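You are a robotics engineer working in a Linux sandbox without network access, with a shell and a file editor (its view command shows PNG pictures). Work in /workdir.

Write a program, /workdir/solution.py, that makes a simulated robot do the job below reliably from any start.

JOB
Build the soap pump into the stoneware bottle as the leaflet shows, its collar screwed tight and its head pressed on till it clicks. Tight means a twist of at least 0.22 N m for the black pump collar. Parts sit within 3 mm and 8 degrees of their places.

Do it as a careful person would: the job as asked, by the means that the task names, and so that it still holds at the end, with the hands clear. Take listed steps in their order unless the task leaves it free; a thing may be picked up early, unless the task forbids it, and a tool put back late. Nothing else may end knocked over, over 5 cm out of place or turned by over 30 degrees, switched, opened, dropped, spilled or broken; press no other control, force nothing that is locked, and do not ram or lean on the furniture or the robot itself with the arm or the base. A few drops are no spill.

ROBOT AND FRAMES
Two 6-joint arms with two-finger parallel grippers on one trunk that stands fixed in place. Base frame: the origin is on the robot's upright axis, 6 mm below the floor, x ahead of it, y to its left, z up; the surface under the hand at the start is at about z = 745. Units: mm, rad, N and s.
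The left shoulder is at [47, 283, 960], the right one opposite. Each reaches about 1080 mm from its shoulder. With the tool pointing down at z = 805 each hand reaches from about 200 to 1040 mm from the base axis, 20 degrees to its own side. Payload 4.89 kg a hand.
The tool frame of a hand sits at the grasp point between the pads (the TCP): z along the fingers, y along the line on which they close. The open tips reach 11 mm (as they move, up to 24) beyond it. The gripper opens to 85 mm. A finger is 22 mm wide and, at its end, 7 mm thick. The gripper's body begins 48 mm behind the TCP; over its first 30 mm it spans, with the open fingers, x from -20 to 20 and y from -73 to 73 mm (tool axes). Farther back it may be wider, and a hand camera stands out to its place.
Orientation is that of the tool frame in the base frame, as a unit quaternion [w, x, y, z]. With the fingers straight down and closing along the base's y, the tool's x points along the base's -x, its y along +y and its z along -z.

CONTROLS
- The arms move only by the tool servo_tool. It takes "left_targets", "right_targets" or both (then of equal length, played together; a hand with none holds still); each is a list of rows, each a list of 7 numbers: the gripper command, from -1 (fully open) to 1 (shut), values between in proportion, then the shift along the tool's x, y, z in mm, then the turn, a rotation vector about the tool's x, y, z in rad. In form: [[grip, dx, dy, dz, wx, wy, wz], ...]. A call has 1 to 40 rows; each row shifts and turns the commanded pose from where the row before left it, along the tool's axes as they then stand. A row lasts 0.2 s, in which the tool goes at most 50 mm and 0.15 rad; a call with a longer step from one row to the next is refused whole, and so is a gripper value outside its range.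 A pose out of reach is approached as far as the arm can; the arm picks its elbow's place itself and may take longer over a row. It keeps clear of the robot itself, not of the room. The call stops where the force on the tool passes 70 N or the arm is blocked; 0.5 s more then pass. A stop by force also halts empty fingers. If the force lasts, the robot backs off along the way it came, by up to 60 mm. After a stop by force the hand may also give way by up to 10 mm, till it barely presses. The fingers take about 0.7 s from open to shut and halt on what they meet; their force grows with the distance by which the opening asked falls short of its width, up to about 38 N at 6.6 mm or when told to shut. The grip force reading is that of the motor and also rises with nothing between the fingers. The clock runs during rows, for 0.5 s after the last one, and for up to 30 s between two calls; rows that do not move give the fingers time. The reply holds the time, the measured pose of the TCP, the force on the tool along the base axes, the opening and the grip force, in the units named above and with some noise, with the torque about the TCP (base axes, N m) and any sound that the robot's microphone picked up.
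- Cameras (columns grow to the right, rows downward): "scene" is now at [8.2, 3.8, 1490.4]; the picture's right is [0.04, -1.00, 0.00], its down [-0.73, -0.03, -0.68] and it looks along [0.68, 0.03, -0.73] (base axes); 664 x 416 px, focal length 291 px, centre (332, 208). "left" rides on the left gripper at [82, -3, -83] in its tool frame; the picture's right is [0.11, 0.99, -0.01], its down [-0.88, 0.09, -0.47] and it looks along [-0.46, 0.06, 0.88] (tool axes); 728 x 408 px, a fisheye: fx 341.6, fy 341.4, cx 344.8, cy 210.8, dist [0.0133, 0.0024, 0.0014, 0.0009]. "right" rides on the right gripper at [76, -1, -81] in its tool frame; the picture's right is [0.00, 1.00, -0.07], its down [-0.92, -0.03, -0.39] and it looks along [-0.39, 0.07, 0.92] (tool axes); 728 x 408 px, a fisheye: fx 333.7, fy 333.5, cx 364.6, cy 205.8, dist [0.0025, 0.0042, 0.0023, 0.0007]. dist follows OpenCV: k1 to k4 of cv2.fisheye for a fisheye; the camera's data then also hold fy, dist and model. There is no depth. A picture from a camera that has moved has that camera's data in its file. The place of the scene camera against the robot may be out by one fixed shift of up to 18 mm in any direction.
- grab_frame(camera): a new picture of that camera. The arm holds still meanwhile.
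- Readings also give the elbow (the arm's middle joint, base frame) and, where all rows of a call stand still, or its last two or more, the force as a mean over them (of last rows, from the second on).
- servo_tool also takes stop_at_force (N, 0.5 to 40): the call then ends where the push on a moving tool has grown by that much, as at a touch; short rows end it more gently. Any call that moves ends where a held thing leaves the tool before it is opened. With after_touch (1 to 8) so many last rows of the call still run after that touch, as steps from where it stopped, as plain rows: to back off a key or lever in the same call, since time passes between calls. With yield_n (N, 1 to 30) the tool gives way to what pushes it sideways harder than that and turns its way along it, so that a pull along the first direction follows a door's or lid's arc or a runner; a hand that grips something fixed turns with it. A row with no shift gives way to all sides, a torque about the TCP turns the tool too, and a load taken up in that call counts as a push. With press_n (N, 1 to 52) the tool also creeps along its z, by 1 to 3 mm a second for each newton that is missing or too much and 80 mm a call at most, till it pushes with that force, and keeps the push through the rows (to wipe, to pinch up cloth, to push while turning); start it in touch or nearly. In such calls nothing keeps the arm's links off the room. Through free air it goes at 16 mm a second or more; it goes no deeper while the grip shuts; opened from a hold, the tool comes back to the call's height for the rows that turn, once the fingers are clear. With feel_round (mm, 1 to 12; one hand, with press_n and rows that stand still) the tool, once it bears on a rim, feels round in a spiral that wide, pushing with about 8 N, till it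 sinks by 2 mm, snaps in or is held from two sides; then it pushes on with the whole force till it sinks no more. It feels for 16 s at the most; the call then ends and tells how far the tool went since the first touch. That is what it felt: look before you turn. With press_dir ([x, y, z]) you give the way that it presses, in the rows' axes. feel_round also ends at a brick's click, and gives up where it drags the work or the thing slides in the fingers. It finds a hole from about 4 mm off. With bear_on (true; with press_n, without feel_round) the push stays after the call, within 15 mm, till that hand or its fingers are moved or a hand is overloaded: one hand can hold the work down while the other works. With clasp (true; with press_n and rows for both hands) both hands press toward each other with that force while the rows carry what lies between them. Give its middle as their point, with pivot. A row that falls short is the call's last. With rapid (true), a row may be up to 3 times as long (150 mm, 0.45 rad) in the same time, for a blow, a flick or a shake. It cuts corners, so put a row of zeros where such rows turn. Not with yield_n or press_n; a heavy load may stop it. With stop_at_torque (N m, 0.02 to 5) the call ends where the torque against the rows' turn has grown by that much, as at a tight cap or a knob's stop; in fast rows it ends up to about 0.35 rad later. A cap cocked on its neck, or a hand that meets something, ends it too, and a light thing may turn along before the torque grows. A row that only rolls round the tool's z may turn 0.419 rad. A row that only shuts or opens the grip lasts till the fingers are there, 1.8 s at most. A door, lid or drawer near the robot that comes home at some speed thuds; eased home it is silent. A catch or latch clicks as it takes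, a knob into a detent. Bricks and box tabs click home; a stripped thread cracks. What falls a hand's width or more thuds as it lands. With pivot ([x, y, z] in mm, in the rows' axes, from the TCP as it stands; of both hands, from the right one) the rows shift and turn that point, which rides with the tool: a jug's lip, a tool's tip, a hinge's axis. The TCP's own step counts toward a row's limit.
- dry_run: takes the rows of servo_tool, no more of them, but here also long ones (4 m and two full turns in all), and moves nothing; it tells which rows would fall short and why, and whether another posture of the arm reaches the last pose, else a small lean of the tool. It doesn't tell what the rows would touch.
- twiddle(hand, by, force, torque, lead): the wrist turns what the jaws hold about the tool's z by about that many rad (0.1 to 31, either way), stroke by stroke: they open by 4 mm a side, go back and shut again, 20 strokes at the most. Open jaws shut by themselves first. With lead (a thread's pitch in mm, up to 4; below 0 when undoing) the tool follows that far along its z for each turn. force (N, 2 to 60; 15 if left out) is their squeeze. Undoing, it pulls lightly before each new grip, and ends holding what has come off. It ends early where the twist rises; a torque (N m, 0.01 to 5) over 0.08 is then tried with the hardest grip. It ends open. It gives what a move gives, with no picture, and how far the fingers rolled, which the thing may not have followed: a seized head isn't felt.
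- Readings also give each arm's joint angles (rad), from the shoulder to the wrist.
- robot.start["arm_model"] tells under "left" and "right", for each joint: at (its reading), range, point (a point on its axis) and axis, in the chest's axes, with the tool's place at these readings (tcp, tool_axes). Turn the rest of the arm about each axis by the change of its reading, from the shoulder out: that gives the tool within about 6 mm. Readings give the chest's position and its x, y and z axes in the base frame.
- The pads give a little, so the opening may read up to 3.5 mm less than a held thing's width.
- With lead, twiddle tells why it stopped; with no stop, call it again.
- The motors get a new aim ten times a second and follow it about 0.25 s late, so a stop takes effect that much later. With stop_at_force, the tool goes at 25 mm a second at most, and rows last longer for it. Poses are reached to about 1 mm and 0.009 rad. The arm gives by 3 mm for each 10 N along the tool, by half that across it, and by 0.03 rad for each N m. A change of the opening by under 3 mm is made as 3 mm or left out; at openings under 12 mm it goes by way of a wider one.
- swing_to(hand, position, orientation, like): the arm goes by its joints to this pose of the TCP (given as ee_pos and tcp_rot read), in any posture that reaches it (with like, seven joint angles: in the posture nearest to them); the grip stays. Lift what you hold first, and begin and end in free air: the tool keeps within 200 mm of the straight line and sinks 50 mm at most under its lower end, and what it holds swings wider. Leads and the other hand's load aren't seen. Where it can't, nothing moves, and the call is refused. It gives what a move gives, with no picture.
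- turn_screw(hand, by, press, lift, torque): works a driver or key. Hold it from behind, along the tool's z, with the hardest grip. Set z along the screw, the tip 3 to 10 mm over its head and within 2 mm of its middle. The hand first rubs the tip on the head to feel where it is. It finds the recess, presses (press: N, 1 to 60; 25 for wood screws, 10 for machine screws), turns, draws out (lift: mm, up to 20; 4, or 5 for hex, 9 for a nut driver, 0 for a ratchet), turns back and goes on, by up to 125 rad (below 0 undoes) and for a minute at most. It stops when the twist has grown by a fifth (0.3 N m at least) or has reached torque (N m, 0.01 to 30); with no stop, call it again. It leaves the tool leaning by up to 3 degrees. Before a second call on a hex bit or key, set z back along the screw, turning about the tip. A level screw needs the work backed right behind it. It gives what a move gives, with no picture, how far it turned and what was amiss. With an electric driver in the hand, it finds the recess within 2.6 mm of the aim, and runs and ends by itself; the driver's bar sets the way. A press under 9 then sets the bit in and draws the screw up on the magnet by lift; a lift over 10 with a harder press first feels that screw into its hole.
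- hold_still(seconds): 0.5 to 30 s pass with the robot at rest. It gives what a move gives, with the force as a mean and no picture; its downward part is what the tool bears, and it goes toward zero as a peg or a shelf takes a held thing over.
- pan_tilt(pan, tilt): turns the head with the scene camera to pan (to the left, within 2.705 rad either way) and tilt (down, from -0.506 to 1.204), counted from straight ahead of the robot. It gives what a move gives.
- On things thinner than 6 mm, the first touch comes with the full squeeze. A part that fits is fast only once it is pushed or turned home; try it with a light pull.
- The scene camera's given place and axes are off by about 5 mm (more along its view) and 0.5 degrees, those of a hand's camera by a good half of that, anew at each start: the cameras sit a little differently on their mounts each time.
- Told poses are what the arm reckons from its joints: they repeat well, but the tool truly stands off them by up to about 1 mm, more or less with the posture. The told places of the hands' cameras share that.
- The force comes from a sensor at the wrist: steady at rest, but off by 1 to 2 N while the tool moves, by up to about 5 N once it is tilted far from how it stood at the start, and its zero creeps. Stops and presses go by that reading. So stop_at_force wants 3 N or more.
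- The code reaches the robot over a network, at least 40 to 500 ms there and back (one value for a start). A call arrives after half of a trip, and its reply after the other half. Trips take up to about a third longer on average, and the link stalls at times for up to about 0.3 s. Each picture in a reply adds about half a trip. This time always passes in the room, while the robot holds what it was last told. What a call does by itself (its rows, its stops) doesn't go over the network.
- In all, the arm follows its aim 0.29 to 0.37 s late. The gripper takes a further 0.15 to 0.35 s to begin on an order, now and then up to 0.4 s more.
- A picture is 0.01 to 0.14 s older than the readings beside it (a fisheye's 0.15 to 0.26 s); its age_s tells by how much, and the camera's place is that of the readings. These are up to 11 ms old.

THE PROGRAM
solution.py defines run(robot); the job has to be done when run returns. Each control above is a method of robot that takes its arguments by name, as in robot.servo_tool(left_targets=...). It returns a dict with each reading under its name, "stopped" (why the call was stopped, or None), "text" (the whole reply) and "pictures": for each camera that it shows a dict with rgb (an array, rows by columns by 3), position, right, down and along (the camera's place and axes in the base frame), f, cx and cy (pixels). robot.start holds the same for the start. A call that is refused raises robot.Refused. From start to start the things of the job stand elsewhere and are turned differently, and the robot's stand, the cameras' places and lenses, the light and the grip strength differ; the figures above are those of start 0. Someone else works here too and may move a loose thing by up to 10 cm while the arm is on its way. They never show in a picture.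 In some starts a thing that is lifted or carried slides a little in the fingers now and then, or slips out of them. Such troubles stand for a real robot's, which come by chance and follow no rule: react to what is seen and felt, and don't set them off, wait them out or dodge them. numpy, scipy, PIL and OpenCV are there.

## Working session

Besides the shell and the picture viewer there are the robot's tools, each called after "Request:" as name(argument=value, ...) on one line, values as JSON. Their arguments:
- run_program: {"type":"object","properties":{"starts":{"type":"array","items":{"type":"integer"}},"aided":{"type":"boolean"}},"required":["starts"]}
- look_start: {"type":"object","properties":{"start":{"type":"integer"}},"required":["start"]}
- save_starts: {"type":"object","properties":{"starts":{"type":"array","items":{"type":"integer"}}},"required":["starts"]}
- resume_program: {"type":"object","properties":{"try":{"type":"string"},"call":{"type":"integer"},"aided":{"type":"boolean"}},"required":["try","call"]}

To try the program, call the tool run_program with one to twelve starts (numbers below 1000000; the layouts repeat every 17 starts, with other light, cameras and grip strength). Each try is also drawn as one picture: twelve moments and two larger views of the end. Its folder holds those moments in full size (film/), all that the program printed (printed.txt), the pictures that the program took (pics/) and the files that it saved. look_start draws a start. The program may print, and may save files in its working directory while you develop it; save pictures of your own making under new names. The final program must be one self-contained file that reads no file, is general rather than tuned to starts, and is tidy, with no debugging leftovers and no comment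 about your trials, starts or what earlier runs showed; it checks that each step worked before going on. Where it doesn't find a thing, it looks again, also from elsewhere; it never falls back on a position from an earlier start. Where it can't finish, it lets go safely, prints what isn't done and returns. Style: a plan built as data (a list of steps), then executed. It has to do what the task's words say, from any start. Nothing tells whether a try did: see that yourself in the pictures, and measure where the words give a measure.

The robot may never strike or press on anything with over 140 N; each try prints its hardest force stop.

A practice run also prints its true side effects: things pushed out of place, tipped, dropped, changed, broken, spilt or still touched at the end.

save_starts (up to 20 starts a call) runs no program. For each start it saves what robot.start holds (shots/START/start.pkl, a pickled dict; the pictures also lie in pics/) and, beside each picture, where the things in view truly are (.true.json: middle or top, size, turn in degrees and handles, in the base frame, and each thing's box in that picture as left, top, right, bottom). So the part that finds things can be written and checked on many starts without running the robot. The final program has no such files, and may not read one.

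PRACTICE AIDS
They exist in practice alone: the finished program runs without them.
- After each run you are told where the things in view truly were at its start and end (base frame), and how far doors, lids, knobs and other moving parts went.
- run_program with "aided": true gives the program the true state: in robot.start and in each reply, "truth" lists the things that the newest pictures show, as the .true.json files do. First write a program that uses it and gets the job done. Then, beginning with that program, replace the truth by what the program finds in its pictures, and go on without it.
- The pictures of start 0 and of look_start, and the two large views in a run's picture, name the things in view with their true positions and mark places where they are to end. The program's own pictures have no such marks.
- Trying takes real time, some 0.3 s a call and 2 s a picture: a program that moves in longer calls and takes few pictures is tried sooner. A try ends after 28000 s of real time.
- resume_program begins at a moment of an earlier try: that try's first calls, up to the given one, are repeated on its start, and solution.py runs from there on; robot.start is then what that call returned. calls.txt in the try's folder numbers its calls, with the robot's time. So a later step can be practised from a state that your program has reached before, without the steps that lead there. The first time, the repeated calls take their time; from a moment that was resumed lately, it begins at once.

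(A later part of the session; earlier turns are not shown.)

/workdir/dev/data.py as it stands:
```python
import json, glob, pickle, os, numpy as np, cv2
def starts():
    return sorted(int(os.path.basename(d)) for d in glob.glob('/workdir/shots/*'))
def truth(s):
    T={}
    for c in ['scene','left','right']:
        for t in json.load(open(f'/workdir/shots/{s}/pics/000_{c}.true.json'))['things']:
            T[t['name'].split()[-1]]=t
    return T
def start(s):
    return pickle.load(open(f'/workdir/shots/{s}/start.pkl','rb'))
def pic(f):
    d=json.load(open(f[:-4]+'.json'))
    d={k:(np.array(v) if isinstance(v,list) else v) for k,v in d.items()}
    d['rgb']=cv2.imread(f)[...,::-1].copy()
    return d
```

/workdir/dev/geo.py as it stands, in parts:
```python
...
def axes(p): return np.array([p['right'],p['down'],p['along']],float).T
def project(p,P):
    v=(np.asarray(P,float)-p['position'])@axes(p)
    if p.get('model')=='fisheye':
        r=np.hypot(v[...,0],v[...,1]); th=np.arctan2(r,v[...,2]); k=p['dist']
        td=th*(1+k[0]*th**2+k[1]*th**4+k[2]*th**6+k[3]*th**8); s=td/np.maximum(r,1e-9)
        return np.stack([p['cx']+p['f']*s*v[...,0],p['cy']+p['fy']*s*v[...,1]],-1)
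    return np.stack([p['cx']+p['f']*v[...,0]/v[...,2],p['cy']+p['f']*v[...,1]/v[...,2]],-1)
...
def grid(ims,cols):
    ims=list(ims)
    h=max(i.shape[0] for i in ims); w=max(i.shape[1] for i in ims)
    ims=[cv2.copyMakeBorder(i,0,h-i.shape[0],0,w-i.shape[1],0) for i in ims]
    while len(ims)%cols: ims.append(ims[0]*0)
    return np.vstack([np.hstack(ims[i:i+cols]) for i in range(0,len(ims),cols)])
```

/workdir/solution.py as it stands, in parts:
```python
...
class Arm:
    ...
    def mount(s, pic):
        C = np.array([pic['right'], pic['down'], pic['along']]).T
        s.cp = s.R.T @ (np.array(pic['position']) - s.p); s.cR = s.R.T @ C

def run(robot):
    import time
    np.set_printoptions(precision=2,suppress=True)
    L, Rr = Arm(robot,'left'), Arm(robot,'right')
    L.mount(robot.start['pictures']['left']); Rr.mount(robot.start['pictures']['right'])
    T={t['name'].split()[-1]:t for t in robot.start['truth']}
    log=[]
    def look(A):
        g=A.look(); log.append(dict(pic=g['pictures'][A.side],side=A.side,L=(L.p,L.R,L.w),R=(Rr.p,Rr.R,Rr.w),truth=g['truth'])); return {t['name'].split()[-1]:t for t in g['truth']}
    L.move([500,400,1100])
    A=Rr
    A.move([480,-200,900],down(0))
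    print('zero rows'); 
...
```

View /workdir/dev/m.png

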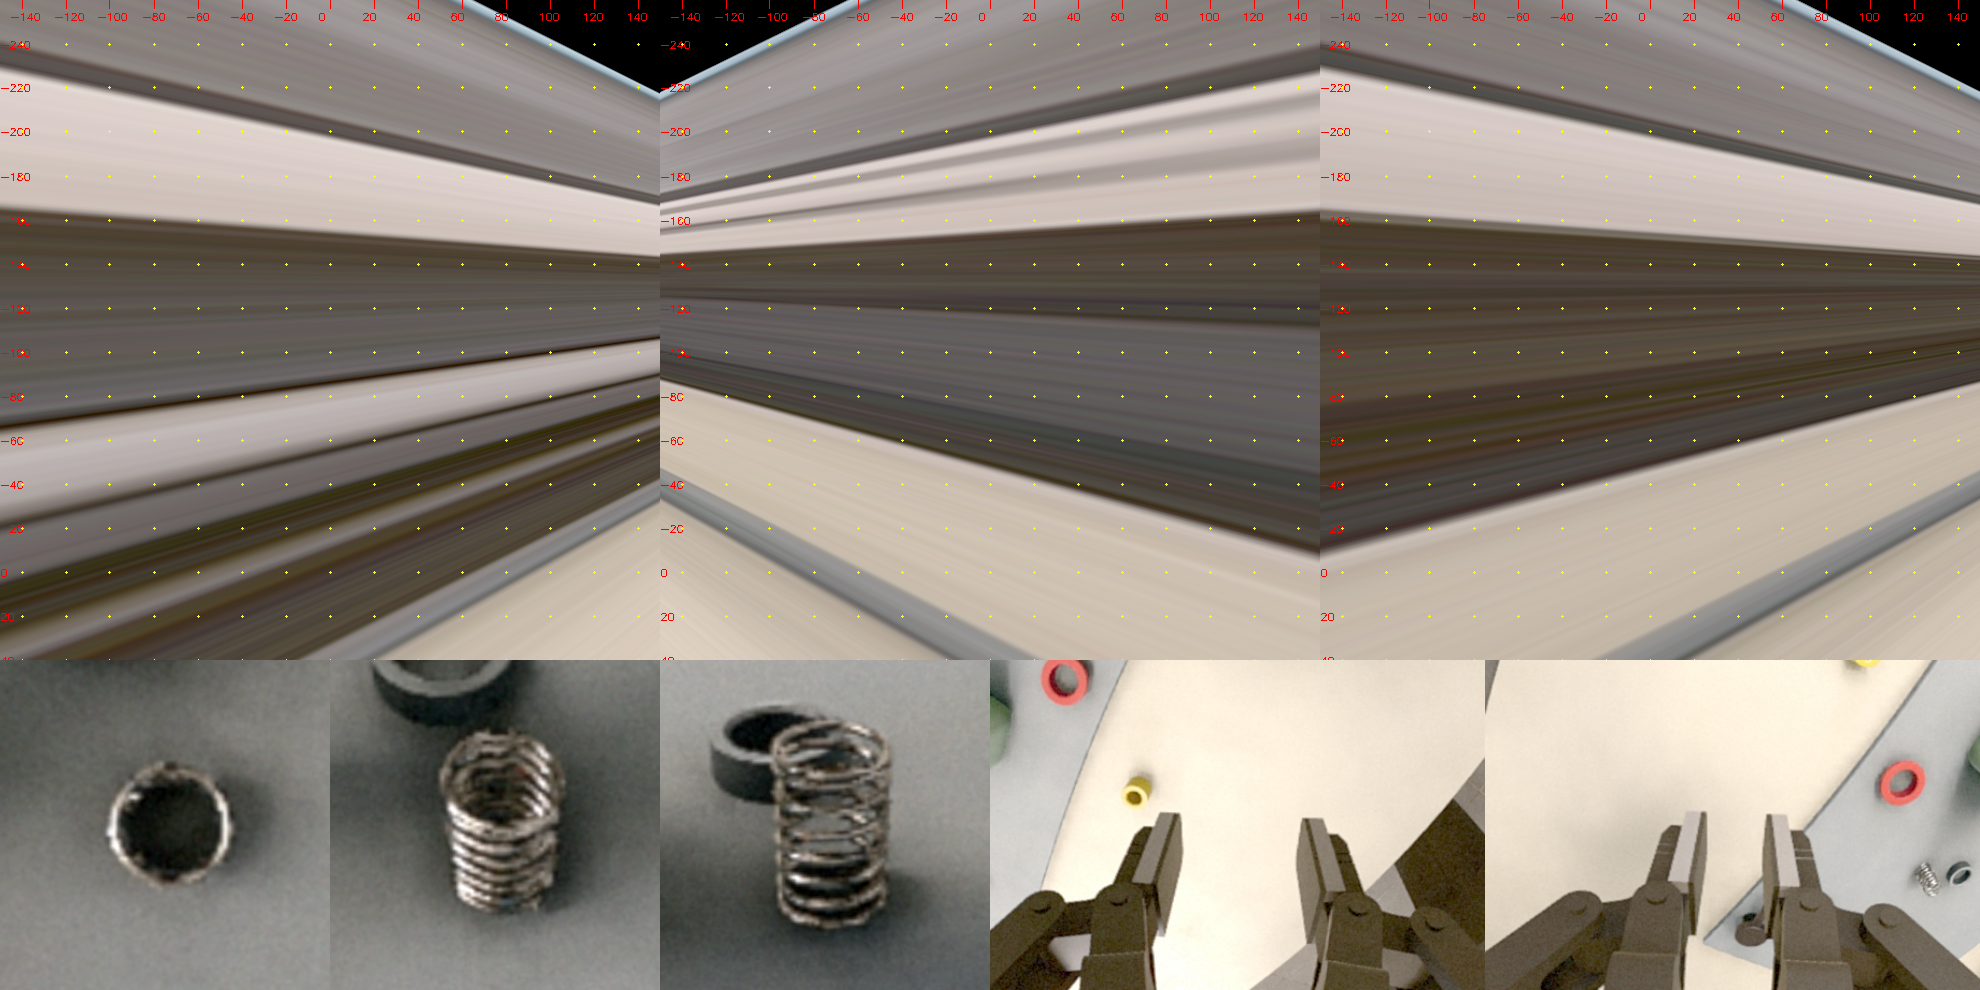

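```bash
cd /workdir/dev && python3 -c "
from data import *; from geo import *
log=pickle.load(open('../runs/007_start5/log.pkl','rb'))
def ortho(e,ax):
    p,R,w=e['R']; n=660; g=(np.arange(n)-n/2)/2.2
    P=p+g[None,:,None]*R[:,ax]+(g[:,None,None]-110)*R[:,2]
    uv=project(e['pic'],P).astype(np.float32); im=cv2.remap(e['pic']['rgb'],uv[...,0],uv[...,1],cv2.INTER_CUBIC)
    im=(255*(im/255.)**0.5).astype(np.uint8)[...,::-1].copy()
    for v in range(-140,141,20): x=int(n/2+v*2.2); cv2.line(im,(x,0),(x,8),(0,0,255)); cv2.putText(im,str(v),(x-12,20),0,.35,(0,0,255))
    for v in range(-240,41,20): y=int(n/2+(v+110)*2.2); cv2.putText(im,str(v),(0,y+4),0,.35,(0,0,255)); [cv2.circle(im,(int(n/2+u*2.2),y),1,(0,255,255),-1) for u in range(-140,141,20)]
    return im
a=grid([ortho(log[4],0),ortho(log[6],1),ortho(log[12],1)],3)
cv2.imwrite('m.png',a)
"
```

```text
(no output)
```

View /workdir/dev/m.png

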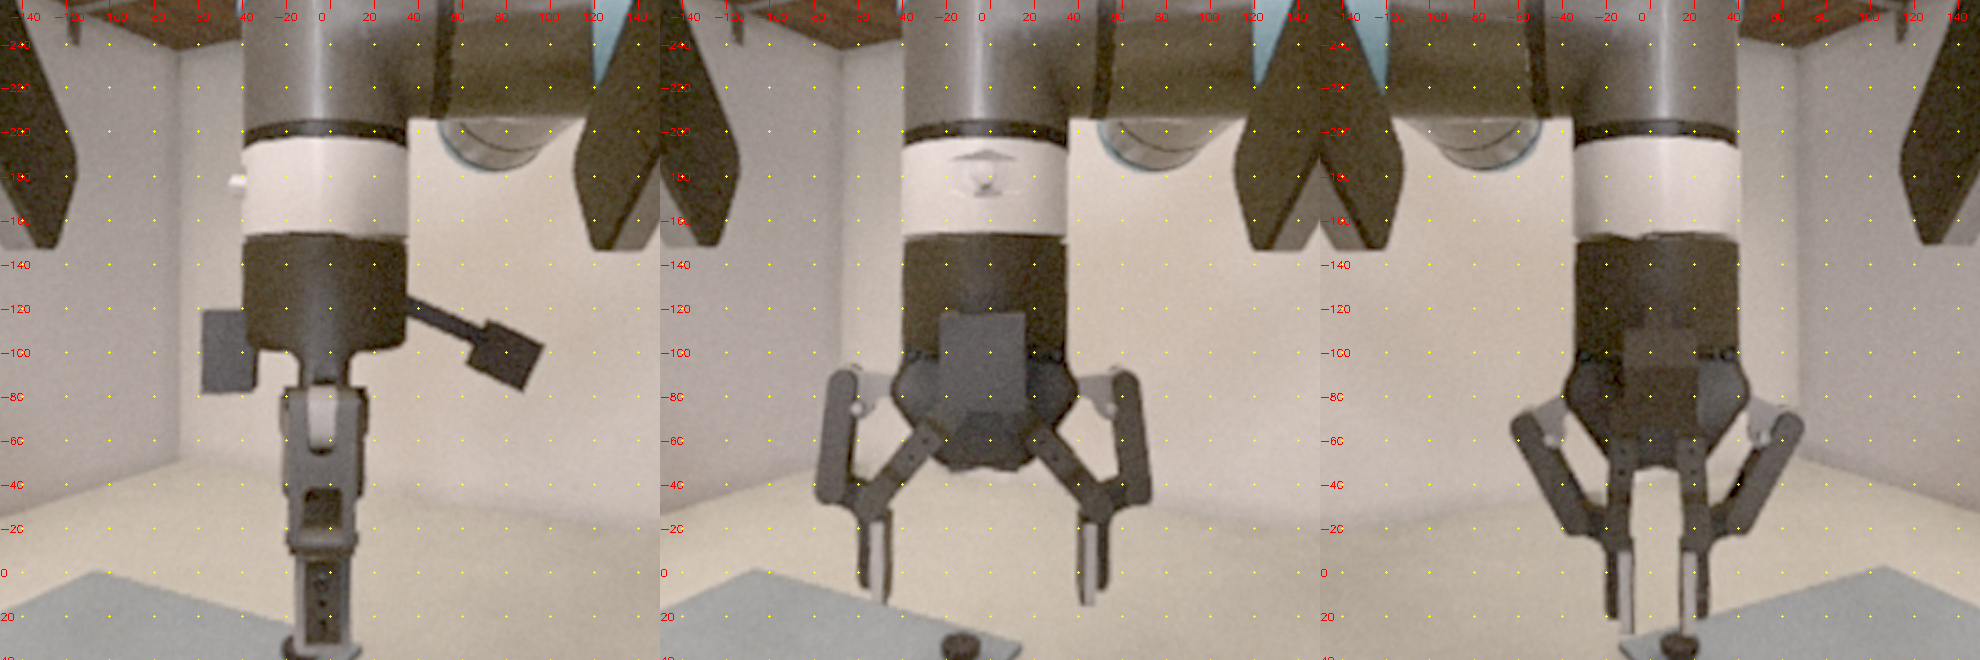

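```bash
mkdir -p /workdir/src && cd /workdir/src && cat > a_geometry.py <<'EOF'
"""Build the soap pump into the stoneware bottle, as its leaflet shows.

Units are mm, rad and N, and places are in the base frame unless said otherwise.
"""
from dataclasses import dataclass
from itertools import product

import cv2
import numpy as np
from scipy.optimize import least_squares
from scipy.spatial.transform import Rotation

# ---------------------------------------------------------------- geometry

X, Y, Z = np.eye(3)
DEG = np.pi / 180


def norm(v):
    return np.linalg.norm(v, axis=-1)


def unit(v):
    v = np.asarray(v, float)
    return v / np.maximum(norm(v), 1e-12)[..., None]


def turn(vector):
    """The rotation matrix of a rotation vector."""
    return cv2.Rodrigues(np.asarray(vector, float))[0]


def turn_vector(matrix):
    return Rotation.from_matrix(matrix).as_rotvec()


def angle_between(a, b):
    return np.arctan2(norm(np.cross(a, b)), np.dot(a, b))


def turn_onto(a, b):
    """The least rotation that takes direction a to direction b."""
    return turn(unit(np.cross(a, b)) * angle_between(a, b))


def wrap(angle):
    return (angle + np.pi) % (2 * np.pi) - np.pi


def azimuth(v):
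    return np.arctan2(v[1], v[0])


def heading(angle):
    return np.stack([np.cos(angle), np.sin(angle), np.zeros_like(angle)], -1)


def axes_from(z, x):
    """Axes with the given z, and with their x as near to the given one as it can be."""
    z = unit(z)
    y = np.cross(z, x)
    if norm(y) < 1e-6:
        y = np.cross(z, np.eye(3)[np.argmin(abs(z))])
    y = unit(y)
    return np.column_stack([np.cross(y, z), y, z])


class Pose:
    """A place p with axes R (as columns)."""

    def __init__(self, p=(0, 0, 0), R=np.eye(3)):
        self.p, self.R = np.array(p, float), np.array(R, float)
        self.x, self.y, self.z = self.R.T

    def __matmul__(self, other):
        return Pose(self.outward(other.p), self.R @ other.R)

    def inverse(self):
        return Pose(-self.p @ self.R, self.R.T)

    def outward(self, points):
        return np.asarray(points) @ self.R.T + self.p

    def inward(self, points):
        return (np.asarray(points) - self.p) @ self.R

    def shifted(self, by):
        return Pose(self.p + by, self.R)

    def nudged(self, change):
        """Shifted by change[:3] and turned by change[3:], both in its own axes."""
        return self @ Pose(change[:3], turn(change[3:]))


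@dataclass
class Block:
    """A box whose upright edges are rounded; with the full radius it is a cylinder."""
    pose: Pose
    half: tuple
    radius: float = 0.0

    def distance(self, points):
        q = abs(self.pose.inward(points)) - self.half
        a, b, up = q[..., 0] + self.radius, q[..., 1] + self.radius, q[..., 2]
        side = np.hypot(a.clip(0), b.clip(0)) + np.maximum(a, b).clip(max=0) - self.radius
        return np.hypot(side.clip(0), up.clip(0)) + np.maximum(side, up).clip(max=0)


def cylinder(pose, low, high, radius):
    return Block(pose @ Pose(Z * (low + high) / 2), (radius, radius, (high - low) / 2), radius)


EOF
cat > b_shapes.py <<'EOF'
# ---------------------------------------------------------------- the parts' shapes
# A part's frame sits in the middle of its foot, with z up its axis as it is built in.
# Sizes are nominal: their common scale is measured on the bottle.

@dataclass
class Shape:
    outline: tuple       # (height, radius) up the outside
    bore: tuple          # (height, radius) up the inside


SHAPES = {
    'bottle': Shape(((120, 18.3), (137, 19), (138, 18)), ((0, 13.6), (136, 13.6), (138, 15))),
    'seal': Shape(((0, 13.2), (7, 13.2), (7, 18), (10, 18)), ((0, 11.2), (10, 11.2))),
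    'chamber': Shape(((0, 3.4), (72, 3.4), (82, 10.8), (124, 10.8), (124, 17), (127, 17), (127, 12), (135, 12)), ((85, 9), (135, 9))),
    'ball': Shape(tuple((5.5 - 5.5 * np.cos(a), 5.5 * np.sin(a)) for a in np.linspace(0.1, np.pi - 0.1, 9)), ()),
    'spring': Shape(((0, 8.2), (28, 8.2)), ((0, 7), (28, 7))),
    'piston': Shape(((0, 8.5), (12, 8.5), (12, 5.6), (58, 5.6)), ((12, 3), (58, 3))),
    'collar': Shape(((0, 22.5), (20, 22.5), (20, 16.5), (30, 16.5)), ((0, 19.5), (18, 19.5), (18, 6.2), (30, 6.2))),
    'sleeve': Shape(((0, 10.5), (16, 10.5)), ((0, 6), (16, 6))),
    'head': Shape(((0, 8.5), (14, 8.5), (14, 15), (24, 15)), ((0, 5.8), (12, 5.8))),
}
NOZZLE = ((14, 0, 19), (42, 0, 18), (47, 0, 13))


def blocks_of(name, pose, scale):
    """Blocks that together hold a part."""
    outline = np.array(SHAPES[name].outline) * scale
    if name == 'ball':
        return [cylinder(pose, 0, outline[-1, 0], outline[:, 1].max())]
    blocks = [cylinder(pose, a[0], b[0], max(a[1], b[1]))
              for a, b in zip(outline, outline[1:]) if b[0] > a[0]]
    if name == 'bottle':
        blocks.append(Block(pose @ Pose(Z * 60 * scale), np.array([29, 29, 60]) * scale, 10 * scale))
    if name == 'head':
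        blocks.append(Block(pose @ Pose(np.array([32, 0, 16]) * scale), np.array([18, 3.5, 6]) * scale))
    return blocks


def points_of(name, scale):
    """Points spread over a part, in its own frame."""
    outline = np.array(SHAPES[name].outline)
    ring = heading(np.arange(12) * 30 * DEG)
    points = [ring * r + Z * h for a, b in zip(outline, outline[1:])
              for h, r in np.linspace(a, b, int(abs(b[0] - a[0]) / 14) + 2)]
    if name == 'head':
        points.append(np.array(NOZZLE))
    return np.vstack(points) * scale


EOF
cat > c_arm.py <<'EOF'
# ---------------------------------------------------------------- the arms

FULL_OPENING = 85.0
PAD_HALF_WIDTH = 11.0


class Trouble(Exception):
    """A step did not work out."""


def tip_reach(opening):
    """How far the finger tips stand beyond the TCP: they swing on links of 57 mm."""
    return np.sqrt(57.2 ** 2 - (opening / 2 - 5.5) ** 2) - 33.0


def hand_boxes(opening):
    """Boxes (low corner, high corner) in the tool frame that hold the gripper and its camera."""
    tip, y = tip_reach(opening), opening / 2
    finger = np.array([
        [(-PAD_HALF_WIDTH, y, tip - 38), (PAD_HALF_WIDTH, y + 7.5, tip)],
        [(-8, y + 7.5, tip - 38), (8, y + 13.5, tip - 6)],
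        [(-19.5, y - 1, tip - 55), (19.5, y + 16, tip - 37)],
        [(-15, y + 16, tip - 62), (15, y + 34, tip - 42)],
        [(-20, min(y - 1, 30), -96), (20, 66 + opening / 12, tip - 55)]])
    mirrored = np.sort(finger * (1, -1, 1), axis=1)
    body = np.array([
        [(-20, -36, -100), (20, 36, -47)],
        [(-56, -19, -122), (-28, 19, -82)],
        [(36, -18, -128), (101, 18, -82)]])
    return np.vstack([finger, mirrored, body])


def box_points(box, spacing):
    """Points on the faces of a box."""
    counts = np.ceil((box[1] - box[0]) / spacing).astype(int) + 1
    grid = np.stack(np.meshgrid(*[np.linspace(0, 1, n) for n in counts]), -1).reshape(-1, 3)
    return box[0] + grid[((grid == 0) | (grid == 1)).any(1)] * (box[1] - box[0])


def hand_points(opening):
    return np.vstack([box_points(box, 6 if box[0, 2] > -30 else 14) for box in hand_boxes(opening)])


class Arm:
    """One arm: its readings, its reach and its moves."""

    def __init__(self, robot, side):
        self.robot, self.side = robot, side
        start = robot.start
        chest = Pose(start['chest position'], np.transpose(start['chest axes']))
        model = start['arm_model'][side]
        base, shoulder, _, elbow, wrist1, wrist2, _ = chest.outward(model['point'])
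        across, flange_axis = chest.R @ model['axis'][1], chest.R @ model['axis'][6]
        tcp = chest.outward(model['tcp'])
        self.base = base
        self.offsets = [(q - base) @ across for q in (shoulder, elbow, wrist2)]
        self.upper = norm(np.cross(elbow - shoulder, across))
        self.fore = norm(np.cross(wrist1 - elbow, across))
        self.wrist = norm(np.cross(tcp - wrist2, flange_axis))
        self.tool = abs((tcp - wrist2) @ flange_axis)
        self.roll_limit = model['range'][6][1] - 0.1
        self.read(start)
        self.asked_opening = min(self.opening, FULL_OPENING)
        self.load = np.zeros((0, 3))      # points of what it holds, in the tool frame

    def read(self, reply):
        w, x, y, z = reply[self.side + '_tcp_rot']
        self.pose = Pose(reply[self.side + '_ee_pos'], Rotation.from_quat([x, y, z, w]).as_matrix())
        self.opening = reply[self.side + '_width']
        self.force = np.array(reply[self.side + '_ft_force'])
        self.torque = np.array(reply[self.side + '_wrist_torque'])
        return reply

    # -- reach

    def wrist_axes(self, p, z):
        """For the TCP at p with the fingers along z: the elbow's axis, the middle wrist joint's."""
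        out = p - self.tool * z - self.base
        swing = azimuth(out) - np.arcsin(np.clip(self.offsets[2] / norm(out[:2]), -1, 1))
        across = heading(swing + np.pi / 2)
        return across, unit(np.cross(z, across))

    def roll(self, pose):
        """How far the last joint is turned from its middle at this pose."""
        _, ahead = self.wrist_axes(pose.p, pose.z)
        return np.arctan2(ahead @ pose.y, -ahead @ pose.x)

    def rolled(self, p, z, roll):
        _, ahead = self.wrist_axes(p, z)
        return Pose(p, axes_from(z, -ahead) @ turn(Z * roll))

    def links(self, pose):
        """Spheres (x, y, z, radius) that hold the arm at this pose; None if it can't get there."""
        across, ahead = self.wrist_axes(pose.p, pose.z)
        wrist3 = pose.p - self.tool * pose.z
        wrist2 = wrist3 - self.wrist * ahead
        span = wrist2 - self.offsets[2] * across - self.base
        length = norm(span)
        if not 220 < length < self.upper + self.fore - 8 or abs(across @ pose.z) > 0.88:
            return None
        bend = np.arccos((self.upper ** 2 + length ** 2 - self.fore ** 2) / (2 * self.upper * length))
        elbow = self.base + turn(-bend * across) @ span * self.upper / length
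        inner, outer = self.offsets[0] * across, self.offsets[1] * across
        wrist1 = self.base + span + outer
        capsules = [(pose.p - 125 * pose.z, wrist3 - 25 * pose.z, 41),
                    (wrist3, wrist2 - 25 * ahead, 47),
                    (wrist2, wrist1 - 25 * unit(inner), 48),
                    (wrist1, elbow + outer, 50),
                    (elbow + outer, elbow + inner, 72),
                    (elbow + inner, self.base + inner, 65)]
        return np.array([(*c, r) for a, b, r in capsules
                         for c in np.linspace(a, b, int(norm(b - a) / (0.7 * r)) + 2)])

    def reaches(self, pose):
        return self.links(pose) is not None and abs(self.roll(pose)) < self.roll_limit

    def between(self, a, b, step, turn_step):
        """Poses from a (left out) to b that keep the last joint within its range."""
        roll_a, roll_b = self.roll(a), self.roll(b)
        lean = unit(np.cross(a.z, b.z)) * angle_between(a.z, b.z)
        count = max(1, int(np.ceil(norm(b.p - a.p) / step)))
        while True:
            poses = [self.rolled(a.p + t * (b.p - a.p), turn(t * lean) @ a.z, roll_a + t * (roll_b - roll_a))
                     for t in np.linspace(0, 1, count + 1)]
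            most = max(norm(turn_vector(u.R.T @ v.R)) for u, v in zip(poses, poses[1:]))
            if most <= turn_step:
                return poses[1:]
            count = int(count * most / turn_step) + 1

    # -- moves

    def servo(self, steps, **options):
        grip = 1 - 2 * self.asked_opening / FULL_OPENING
        rows = [[float(v) for v in (grip, *step)] for step in steps]
        return self.read(self.robot.servo_tool(**{self.side + '_targets': rows}, **options))

    def follow(self, waypoints, step=35.0, turn_step=0.14, **options):
        """Go through the waypoints. Returns whether the arm got there without a stop."""
        poses = [self.pose]
        for waypoint in waypoints:
            poses += self.between(poses[-1], waypoint, step, turn_step)
        changes = [a.inverse() @ b for a, b in zip(poses, poses[1:])]
        steps = [(*c.p, *turn_vector(c.R)) for c in changes]
        return not any(self.servo(steps[i:i + 40], **options)['stopped'] for i in range(0, len(steps), 40))

    def feel(self, goal, force=4.0, step=1.5):
        """Go slowly toward the goal until a touch. Returns whether the arm got there."""
        return self.follow([goal], step=step, stop_at_force=force)

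    def set_jaws(self, opening):
        self.asked_opening = float(np.clip(opening, 0, FULL_OPENING))
        self.servo(np.zeros((2, 6)))


EOF
cat > d_room.py <<'EOF'
# ---------------------------------------------------------------- the room, and ways through it

class Room:
    """What is known of the things on the table, and where an arm can go among them."""

    def __init__(self, arms):
        self.arms = arms
        self.scale = 1.0
        self.table_z = None
        self.board = None
        self.furniture = []       # blocks: the table, the board with its pegs, the leaflet
        self.poses = {}           # the parts that stand or lie somewhere, by name

    def other(self, arm):
        return self.arms[arm is self.arms[0]]

    def blocks(self, without=()):
        return self.furniture + [block for name, pose in self.poses.items() if name not in without
                                 for block in blocks_of(name, pose, self.scale)]

    def gauge(self, arm, opening, without=(), load=None, other_pose=None):
        """A function that tells the gap between the arm at a pose and all else (60 at the most)."""
        blocks = self.blocks(without)
        points = np.vstack([hand_points(opening), arm.load if load is None else load])
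        spread = norm(points + 50 * Z).max()
        other = self.other(arm)
        other_pose = other_pose or other.pose
        other_links = other.links(other_pose)
        blocks += [Block(other_pose @ Pose(box.mean(0)), (box[1] - box[0]) / 2 + 5)
                   for box in hand_boxes(other.opening)]
        blocks.append(cylinder(other_pose, -300, -95, 48))

        def gap(pose):
            links = arm.links(pose)
            if links is None or abs(arm.roll(pose)) > arm.roll_limit + 0.02:
                return -np.inf
            least = 60.0
            if other_links is not None:
                apart = norm(links[:, None, :3] - other_links[:, :3]) - links[:, 3:] - other_links[:, 3]
                least = min(least, apart.min() - 15)
            hand = pose.outward(points)
            centres = np.vstack([links[:, :3], pose.p - 50 * pose.z])
            for block in blocks:
                away = block.distance(centres)
                least = min(least, (away[:-1] - links[:, 3]).min())
                if away[-1] - spread < least:
                    least = min(least, block.distance(hand).min())
            return least
        return gap

    def route(self, arm, goal, without=()):
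        """Waypoints to the goal that keep clear: straight if possible, else over the top."""
        gap = self.gauge(arm, arm.opening, without)
        start = arm.pose
        start_gap, goal_gap = gap(start), gap(goal)
        routes = [[goal]]
        for rise, back in product((0, 50, 110, 180, 260), (0, 70, 160)):
            level = min(max(start.p[2], goal.p[2]) + rise, self.table_z + 440)
            up, over = [Pose([*(end.p - back * unit(end.p - arm.base))[:2], max(level, end.p[2])], end.R)
                        for end in (start, goal)]
            routes.append([up, over, goal])
        for waypoints in routes:
            poses = (pose for a, b in zip([start] + waypoints, waypoints) for pose in arm.between(a, b, 20, 0.2))
            if all(gap(pose) >= min(22, start_gap - 2 + 0.1 * max(norm(pose.p - start.p) - 130, 0),
                                    goal_gap - 2 + 0.1 * max(norm(pose.p - goal.p) - 130, 0)) for pose in poses):
                return waypoints
        return None

    def travel(self, arm, goal, without=()):
        waypoints = self.route(arm, goal, without)
        if waypoints is None:
            raise Trouble(f'no free way for the {arm.side} arm')
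        arrived = arm.follow(waypoints, step=25 if len(arm.load) else 40)
        return arrived and norm(arm.pose.p - goal.p) < 6


EOF
cat > ../dev/exp1.py <<'EOF'
import pickle
np.set_printoptions(precision=2, suppress=True)
GR = dict(seal=(8.5,36,4), chamber=(125.5,34,5), ball=(5.5,11,3.5), spring=(23,16.4,5), piston=(48,11.2,9), collar=(14,45,7), sleeve=(11,21,6), head=(19,30,6))
class Job:
    def __init__(s, robot):
        s.robot=robot; s.arms=[Arm(robot,'left'),Arm(robot,'right')]; s.room=Room(s.arms); s.log=[]; s.T={}
        s.upd(robot.start)
        for a in s.arms:
            p=s.look(a,'start'); a.mount=a.pose.inverse()@Pose(p['position'],np.array([p['right'],p['down'],p['along']]).T)
        r=s.room; r.scale=0.973; r.table_z=746
        r.furniture=[Block(Pose([700,0,696]),(450,900,50)), Block(Pose([695,-84,750.3],turn(Z*-8*DEG)),(146,312,4.3)),
                     Block(Pose([866,-70,746],turn(Z*-7*DEG)@turn(Y*20*DEG))@Pose([50,0,140]),(50,215,140)), cylinder(Pose([738,108,755]),0,55,8)]
        s.sync()
    def upd(s,r):
        for t in r.get('truth',[]): s.T[t['name'].split()[-1]]=t
    def tp(s,n):
        t=s.T[n]; c=np.array(t['centre']); h=SHAPES[n].outline[-1][0]*s.room.scale
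        if n=='head':
            R=turn(Z*(t['yaw']-90)*DEG); return Pose(c-R@[16.6,0,h/2],R)
        if n=='chamber' and t['tilt']>45:
            a=heading(-135*DEG)*np.cos(6.3*DEG)+Z*np.sin(6.3*DEG); return Pose(c-a*h/2,axes_from(a,Z))
        return Pose(c-Z*h/2,turn(Z*(t['yaw']-90)*DEG))
    def sync(s):
        for n in SHAPES:
            if n in s.T: s.room.poses[n]=s.tp(n)
    def look(s,a,tag):
        g=s.robot.grab_frame(camera=a.side); s.upd(g)
        s.log.append(dict(tag=tag,side=a.side,pic=g['pictures'][a.side],hands={b.side:(b.pose.p,b.pose.R,b.opening) for b in s.arms},truth=g['truth']))
        return g['pictures'][a.side]
    def show(s,n,msg=''):
        t=s.T[n]; b=s.T['bottle']; print(msg,n,np.array(t['centre'])-[*b['centre'][:2],b['foot_top_z'][0]],'tilt',t['tilt'],'yaw',t['yaw'],np.array(t['foot_top_z'])-b['foot_top_z'][0],'bottle',b['centre'],b['yaw'],b['tilt'])
    def park(s,a):
        sg=np.sign(a.base[1]); s.room.travel(a,a.rolled(np.array([520,sg*330-70,1080.]),-Z,0))
    def aim(s,a,target,az,el,dist,off=8*DEG):
        d=-(heading(az)*np.cos(el)+Z*np.sin(el))
        loc=unit(np.array([-np.sin(26*DEG+off),0,np.cos(26*DEG+off)]))
        R=axes_from(d,-Z)@axes_from(loc,X).T
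        return Pose(target-d*dist-R@a.mount.p,R)
    def grasp(s,n,a):
        r=s.room; P=r.poses[n]; h,w,e=GR[n]; h*=r.scale; w*=r.scale; c=P.outward([0,0,h])
        gap=r.gauge(a,w+14,[n]); best=None
        F=axes_from(-P.z,Z)
        for psi in np.arange(0,360,15)*DEG:
            for th in np.array([0,10,-10,20,-20,42,-42])*DEG:
                R=F@turn(Z*psi)@turn(Y*th)
                if R[2,2]>-0.65 or abs(R[2,1])>0.1: continue
                if n=='head' and R[:,0]@P.x<0.9: continue
                G=Pose(c+(e-tip_reach(w))*R[:,2],R); g=gap(G)
                if g<1: continue
                g2=gap(G.shifted(Z*25))
                cost=abs(th)/DEG+abs(a.roll(G))*3-min(g2,25)+ (20 if n=='chamber' and G.x[2]<0 else 0)
                if best is None or cost<best[0]: best=(cost,G,th,g,g2)
        print(n,'grasp',best[2]/DEG,best[3:]); return best[1]
    def fetch(s,n,a):
        r=s.room; o=r.other(a); s.park(o)
        h,w,e=GR[n]; w*=r.scale
        a.set_jaws(w+14)
        for k in range(3):
            G=s.grasp(n,a); old=r.poses[n].p
            r.travel(a,G.shifted(Z*45)); s.look(a,'pre '+n); s.sync()
            if norm(old-r.poses[n].p)<3: break
        if n=='chamber' and 0: return
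        a.follow([G.shifted(Z*15)]); a.feel(G,5,2.5); s.look(a,'at '+n); a.set_jaws(0); print(n,'width',a.opening,'nominal',w)
        held=a.pose.inverse()@r.poses.pop(n); a.load=held.outward(points_of(n,r.scale))
        a.follow([a.pose.shifted(Z*40)],step=10)
        return held
    def bring(s,n,a,held,z):
        r=s.room; o=r.other(a); B=r.poses['bottle']; sg=np.sign(a.base[1])
        T=Pose(B.p+Z*z,B.R)@held.inverse()
        if n!='head':
            T=Pose(B.p+Z*z,turn(Z*(sg*115*DEG-azimuth(T.x)))@B.R)@held.inverse()
        print('travel',r.travel(a,T)); o.set_jaws(85)
        s.obs=s.aim(o,B.p+Z*(z+5),-sg*110*DEG,22*DEG,195); print('obs',r.travel(o,s.obs))
        for k in range(2):
            s.look(a,'over '+n); s.look(o,'over '+n); s.show(n,'over')
            if n=='chamber' and k==0: 
                a.feel(a.pose.shifted(-Z*62),4,4); continue
            d=(s.tp('bottle').p-s.tp(n).p)*[1,1,0]
            if k==0 or norm(d)>0.9: a.follow([a.pose.shifted(d-Z*2)])
    def put(s,n,a,depth):
        o=s.room.other(a); z0=a.pose.p[2]
        ok=a.feel(a.pose.shifted(-Z*depth),4,1); print('down',ok,z0-a.pose.p[2],a.force); s.look(o,'down '+n); s.show(n,'down')
    def release(s,n,a):
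        o=s.room.other(a)
        a.set_jaws(a.opening+12); a.load=np.zeros((0,3)); a.follow([a.pose.shifted(Z*35)]); s.look(a,'rel '+n); s.look(o,'rel '+n); s.show(n,'released'); s.sync()
def say(r): print('   >',r['stopped'],'|',' '.join(l for l in r['text'].split('\n') if not l.startswith(('left_','right_','chest','head pan','t:','left joints','right joints'))))
def run(robot):
    s=Job(robot)
    try: main(s)
    finally: pickle.dump(s.log,open('log.pkl','wb'))
EOF
cd .. && cat src/[a-d]_*.py dev/exp1.py > solution.py && cat >> solution.py <<'EOF'
def main(s):
    L,R=s.arms
    h=s.fetch('seal',R); s.bring('seal',R,h,134+12); s.put('seal',R,20); s.release('seal',R)
EOF
cd dev; python3 -c "
from data import *; from geo import *
for s in (5,22,39):
  for c in ['left','right','scene']:
    p=start(s)['pictures'][c]; cen=np.array(truth(s)['chamber']['centre'])
    best=[]
    for a in np.arange(-180,180,1.):
        d=np.array([np.cos(np.radians(a)),np.sin(np.radians(a)),0.11]); uv=project(p,cen+np.linspace(-60,-10,30)[:,None]*d).astype(np.float32)
        best.append((cv2.remap(p['rgb'],uv[None,:,0],uv[None,:,1],1).mean(),a))
    print(c,max(b for b in best if -170<b[1]<-90))
"
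```

```text
left (np.float64(166.4), np.float64(-150.0))
right (np.float64(212.53333333333333), np.float64(-149.0))
scene (np.float64(162.6), np.float64(-163.0))
left (np.float64(170.44444444444446), np.float64(-157.0))
right (np.float64(221.4), np.float64(-153.0))
scene (np.float64(164.94444444444446), np.float64(-142.0))
left (np.float64(172.93333333333334), np.float64(-158.0))
right (np.float64(144.36666666666667), np.float64(-143.0))
scene (np.float64(127.0), np.float64(-169.0))
```

```bash
cd /workdir && sed -i "s/a=heading(-135\*DEG)/a=heading((t['yaw']-90)*DEG)/" dev/exp1.py && cat src/[a-d]_*.py dev/exp1.py > solution.py && cat >> solution.py <<'EOF'
def main(s):
    L,R=s.arms
    h=s.fetch('seal',R); s.bring('seal',R,h,134+12); s.put('seal',R,20); s.release('seal',R)
    h=s.fetch('chamber',L); s.bring('chamber',L,h,137+12); s.put('chamber',L,75); s.release('chamber',L)
    h=s.fetch('ball',L); s.bring('ball',L,h,148+12); s.put('ball',L,20); s.release('ball',L)
    h=s.fetch('spring',R); s.bring('spring',R,h,148+12); s.put('spring',R,35); s.release('spring',R)
    h=s.fetch('piston',L); s.bring('piston',L,h,148+12); s.put('piston',L,40); s.release('piston',L)
    h=s.fetch('collar',R); s.bring('collar',R,h,195); s.put('collar',R,78)
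EOF
```

```text
(no output)
```

Request:
run_program(starts=[5], aided=true)

```text
start 5: the program ran to its end; ended at 209 s after 140 calls; force stops 0; side effects: sp collar is still touched; picture: runs/008_start5/film.png
truly, at the start (base frame, mm): red neck seal middle [572.0, -138.0, 760.0], turned -76.0 degrees; white pump chamber middle [821.0, 79.0, 764.0], turned -64.0 degrees; steel valve ball middle [638.0, 110.0, 772.0], turned -98.0 degrees; pump spring middle [650.0, -202.0, 768.0], turned -143.0 degrees; blue piston middle [747.0, 139.0, 783.0], turned 43.0 degrees; yellow lock sleeve middle [505.0, -161.0, 754.0], turned 74.0 degrees; black pump collar middle [806.0, -159.0, 769.0], turned 84.0 degrees; black pump head middle [532.0, -297.0, 766.0], turned -174.0 degrees; stoneware bottle middle [642.0, -77.0, 822.0], turned -98.0 degrees; pump parts board middle [695.0, -84.0, 778.0], turned -98.0 degrees
truly, at the end (base frame, mm): blue piston middle [642.0, -77.0, 926.0], turned -98.0 degrees; yellow lock sleeve middle [505.0, -161.0, 754.0], turned 74.0 degrees; black pump collar middle [642.0, -77.0, 900.0], turned 134.0 degrees; black pump head middle [532.0, -297.0, 766.0], turned -174.0 degrees; stoneware bottle middle [642.0, -77.0, 822.0], turned -97.0 degrees; pump parts board middle [695.0, -84.0, 778.0], turned -98.0 degrees; pump leaflet middle [963.0, -70.0, 879.0], turned -97.0 degrees
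 822.0] -97.0 0
over chamber [ -2.  -1. 152.] tilt 1 yaw 15.0 [ 86. 218.] bottle [642.0, -77.0, 822.0] -97.0 0
down False 23.5 [ 1.9 -1.5 -1.2]
down chamber [  0.   1. 126.] tilt 1 yaw 15.0 [ 60. 192.] bottle [642.0, -77.0, 822.0] -97.0 0
released chamber [ 1.  0. 87.] tilt 1 yaw 10.0 [ 21. 153.] bottle [642.0, -77.0, 822.0] -97.0 0
ball grasp 0.0 (np.float64(14.324998713724153), np.float64(39.324998713724156))
ball width 10.4 nominal 10.703
travel True
obs True
over ball [  0.   0. 166.] tilt 6 yaw -148.0 [160. 172.] bottle [642.0, -77.0, 822.0] -97.0 0
over ball [  0.   0. 164.] tilt 6 yaw -148.0 [158. 170.] bottle [642.0, -77.0, 822.0] -97.0 0
down False 6.600000000000023 [-0.1 -0.2  0.7]
down ball [  0.   0. 157.] tilt 6 yaw -148.0 [151. 163.] bottle [642.0, -77.0, 822.0] -97.0 0
released ball [  0.   0. 157.] tilt 6 yaw -148.0 [151. 163.] bottle [642.0, -77.0, 822.0] -97.0 0
spring grasp 0.0 (np.float64(17.894088303682178), np.float64(26.199817054898556))
spring width 16.0 nominal 15.957199999999998
travel True
obs True
over spring [  1.   0. 173.] tilt 0 yaw -78.0 [160. 187.] bottle [642.0, -77.0, 822.0] -97.0 0
over spring [  0.   0. 171.] tilt 0 yaw -78.0 [158. 185.] bottle [642.0, -77.0, 822.0] -97.0 0
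down False 22.199999999999932 [-0.2  0.2  0.2]
down spring [  0.   0. 149.] tilt 0 yaw -78.0 [135. 163.] bottle [642.0, -77.0, 822.0] -97.0 0
released spring [  0.   0. 118.] tilt 0 yaw -81.0 [105. 132.] bottle [642.0, -77.0, 822.0] -97.0 0
piston grasp 0.0 (np.float64(16.31635433375456), np.float64(18.132881831303546))
piston width 10.4 nominal 10.897599999999999
travel True
obs True
over piston [  1.   0. 187.] tilt 0 yaw -97.0 [159. 215.] bottle [642.0, -77.0, 822.0] -97.0 0
over piston [  0.   0. 185.] tilt 0 yaw -97.0 [157. 213.] bottle [642.0, -77.0, 822.0] -97.0 0
down False 9.5 [-0.2  0.3  0.8]
down piston [  0.   0. 176.] tilt 0 yaw -97.0 [147. 204.] bottle [642.0, -77.0, 822.0] -97.0 0
released piston [  0.   0. 175.] tilt 0 yaw -98.0 [147. 204.] bottle [642.0, -77.0, 822.0] -97.0 0
collar grasp 0.0 (np.float64(9.029786645604258), np.float64(34.02978664560426))
collar width 43.5 nominal 43.785
travel True
obs True
over collar [  1.  -1. 210.] tilt 0 yaw 133.0 [195. 225.] bottle [642.0, -77.0, 822.0] -97.0 0
over collar [  1.   0. 208.] tilt 0 yaw 133.0 [193. 222.] bottle [642.0, -77.0, 822.0] -97.0 0
down False 60.10000000000002 [-0.2  0.4 -1.4]
down collar [  0.   0. 145.] tilt 0 yaw 134.0 [131. 160.] bottle [642.0, -77.0, 822.0] -97.0 0
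```

```bash
cd /workdir; d=$(ls -d runs/* | tail -1); head -c 2500 $d/printed.txt
```

```text
seal grasp 0.0 (np.float64(6.78232092200808), np.float64(19.43039890660808))
seal width 16.0 nominal 35.028
travel True
obs True
over seal [ -1.  -1. 151.] tilt 0 yaw -12.0 [146. 156.] bottle [642.0, -77.0, 822.0] -98.0 0
over seal [  1.   0. 149.] tilt 0 yaw -12.0 [143. 154.] bottle [642.0, -77.0, 822.0] -98.0 0
down False 9.299999999999955 [-0.3 -0.5  1. ]
down seal [  0.   1. 137.] tilt 0 yaw -12.0 [132. 142.] bottle [642.0, -77.0, 822.0] -98.0 0
released seal [  0.   0. 137.] tilt 1 yaw -11.0 [132. 142.] bottle [642.0, -77.0, 822.0] -98.0 0
chamber grasp -42.0 (np.float64(2.117270743795638), np.float64(17.437278332584487))
chamber width 32.3 nominal 33.082
travel True
obs True
over chamber [ -2.  -1. 214.] tilt 1 yaw 15.0 [148. 280.] bottle [642.0, -77.0, 822.0] -97.0 0
over chamber [ -2.  -1. 152.] tilt 1 yaw 15.0 [ 86. 218.] bottle [642.0, -77.0, 822.0] -97.0 0
down False 23.5 [ 1.9 -1.5 -1.2]
down chamber [  0.   1. 126.] tilt 1 yaw 15.0 [ 60. 192.] bottle [642.0, -77.0, 822.0] -97.0 0
released chamber [ 1.  0. 87.] tilt 1 yaw 10.0 [ 21. 153.] bottle [642.0, -77.0, 822.0] -97.0 0
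ball grasp 0.0 (np.float64(14.324998713724153), np.float64(39.324998713724156))
ball width 10.4 nominal 10.703
travel True
obs True
over ball [  0.   0. 166.] tilt 6 yaw -148.0 [160. 172.] bottle [642.0, -77.0, 822.0] -97.0 0
over ball [  0.   0. 164.] tilt 6 yaw -148.0 [158. 170.] bottle [642.0, -77.0, 822.0] -97.0 0
down False 6.600000000000023 [-0.1 -0.2  0.7]
down ball [  0.   0. 157.] tilt 6 yaw -148.0 [151. 163.] bottle [642.0, -77.0, 822.0] -97.0 0
released ball [  0.   0. 157.] tilt 6 yaw -148.0 [151. 163.] bottle [642.0, -77.0, 822.0] -97.0 0
spring grasp 0.0 (np.float64(17.894088303682178), np.float64(26.199817054898556))
spring width 16.0 nominal 15.957199999999998
travel True
obs True
over spring [  1.   0. 173.] tilt 0 yaw -78.0 [160. 187.] bottle [642.0, -77.0, 822.0] -97.0 0
over spring [  0.   0. 171.] tilt 0 yaw -78.0 [158. 185.] bottle [642.0, -77.0, 822.0] -97.0 0
down False 22.199999999999932 [-0.2  0.2  0.2]
down spring [  0.   0. 149.] tilt 0 yaw -78.0 [135. 163.] bottle [642.0, -77.0, 822.0] -97.0 0
released spring [  0.   0. 118.] tilt 0 yaw -81.0 [105. 132.] bottle [642.0, -77.0, 822.0] -97.0 0
piston grasp 0.0 (np.float64(16.31635433375456), np.float64(18.132881831303546))
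piston width 10.4 nominal 10.897599999999999
travel True
obs True
over piston [  1.   0. 187.] tilt 0 yaw -97.0 [159. 215.] bottle [642.0, -77.0, 822.0] -97.0 0
over piston [  0.
```

```bash
cd /workdir/dev && cat > showlog.py <<'EOF'
import sys,pickle,re,cv2,numpy as np
from geo import *
# showlog.py run regex cols scale
log=pickle.load(open(sys.argv[1]+'/log.pkl','rb')); ims=[]
for i,e in enumerate(log):
    lab='%d %s %s'%(i,e['tag'],e['side'])
    if re.search(sys.argv[2],lab):
        im=(255*(e['pic']['rgb'][::-1,::-1,::-1][:,104:624]/255.)**0.7).astype(np.uint8); sc=float(sys.argv[4])
        im=cv2.resize(im,None,fx=sc,fy=sc,interpolation=cv2.INTER_AREA); cv2.putText(im,lab,(3,14),0,.5,(0,255,255)); ims.append(im)
cv2.imwrite('/workdir/dev/m.png',grid(ims,int(sys.argv[3])))
EOF
python3 showlog.py ../runs/008_start5 '(over|down|rel) (seal|chamber)' 4 0.9
```

```text
(no output)
```

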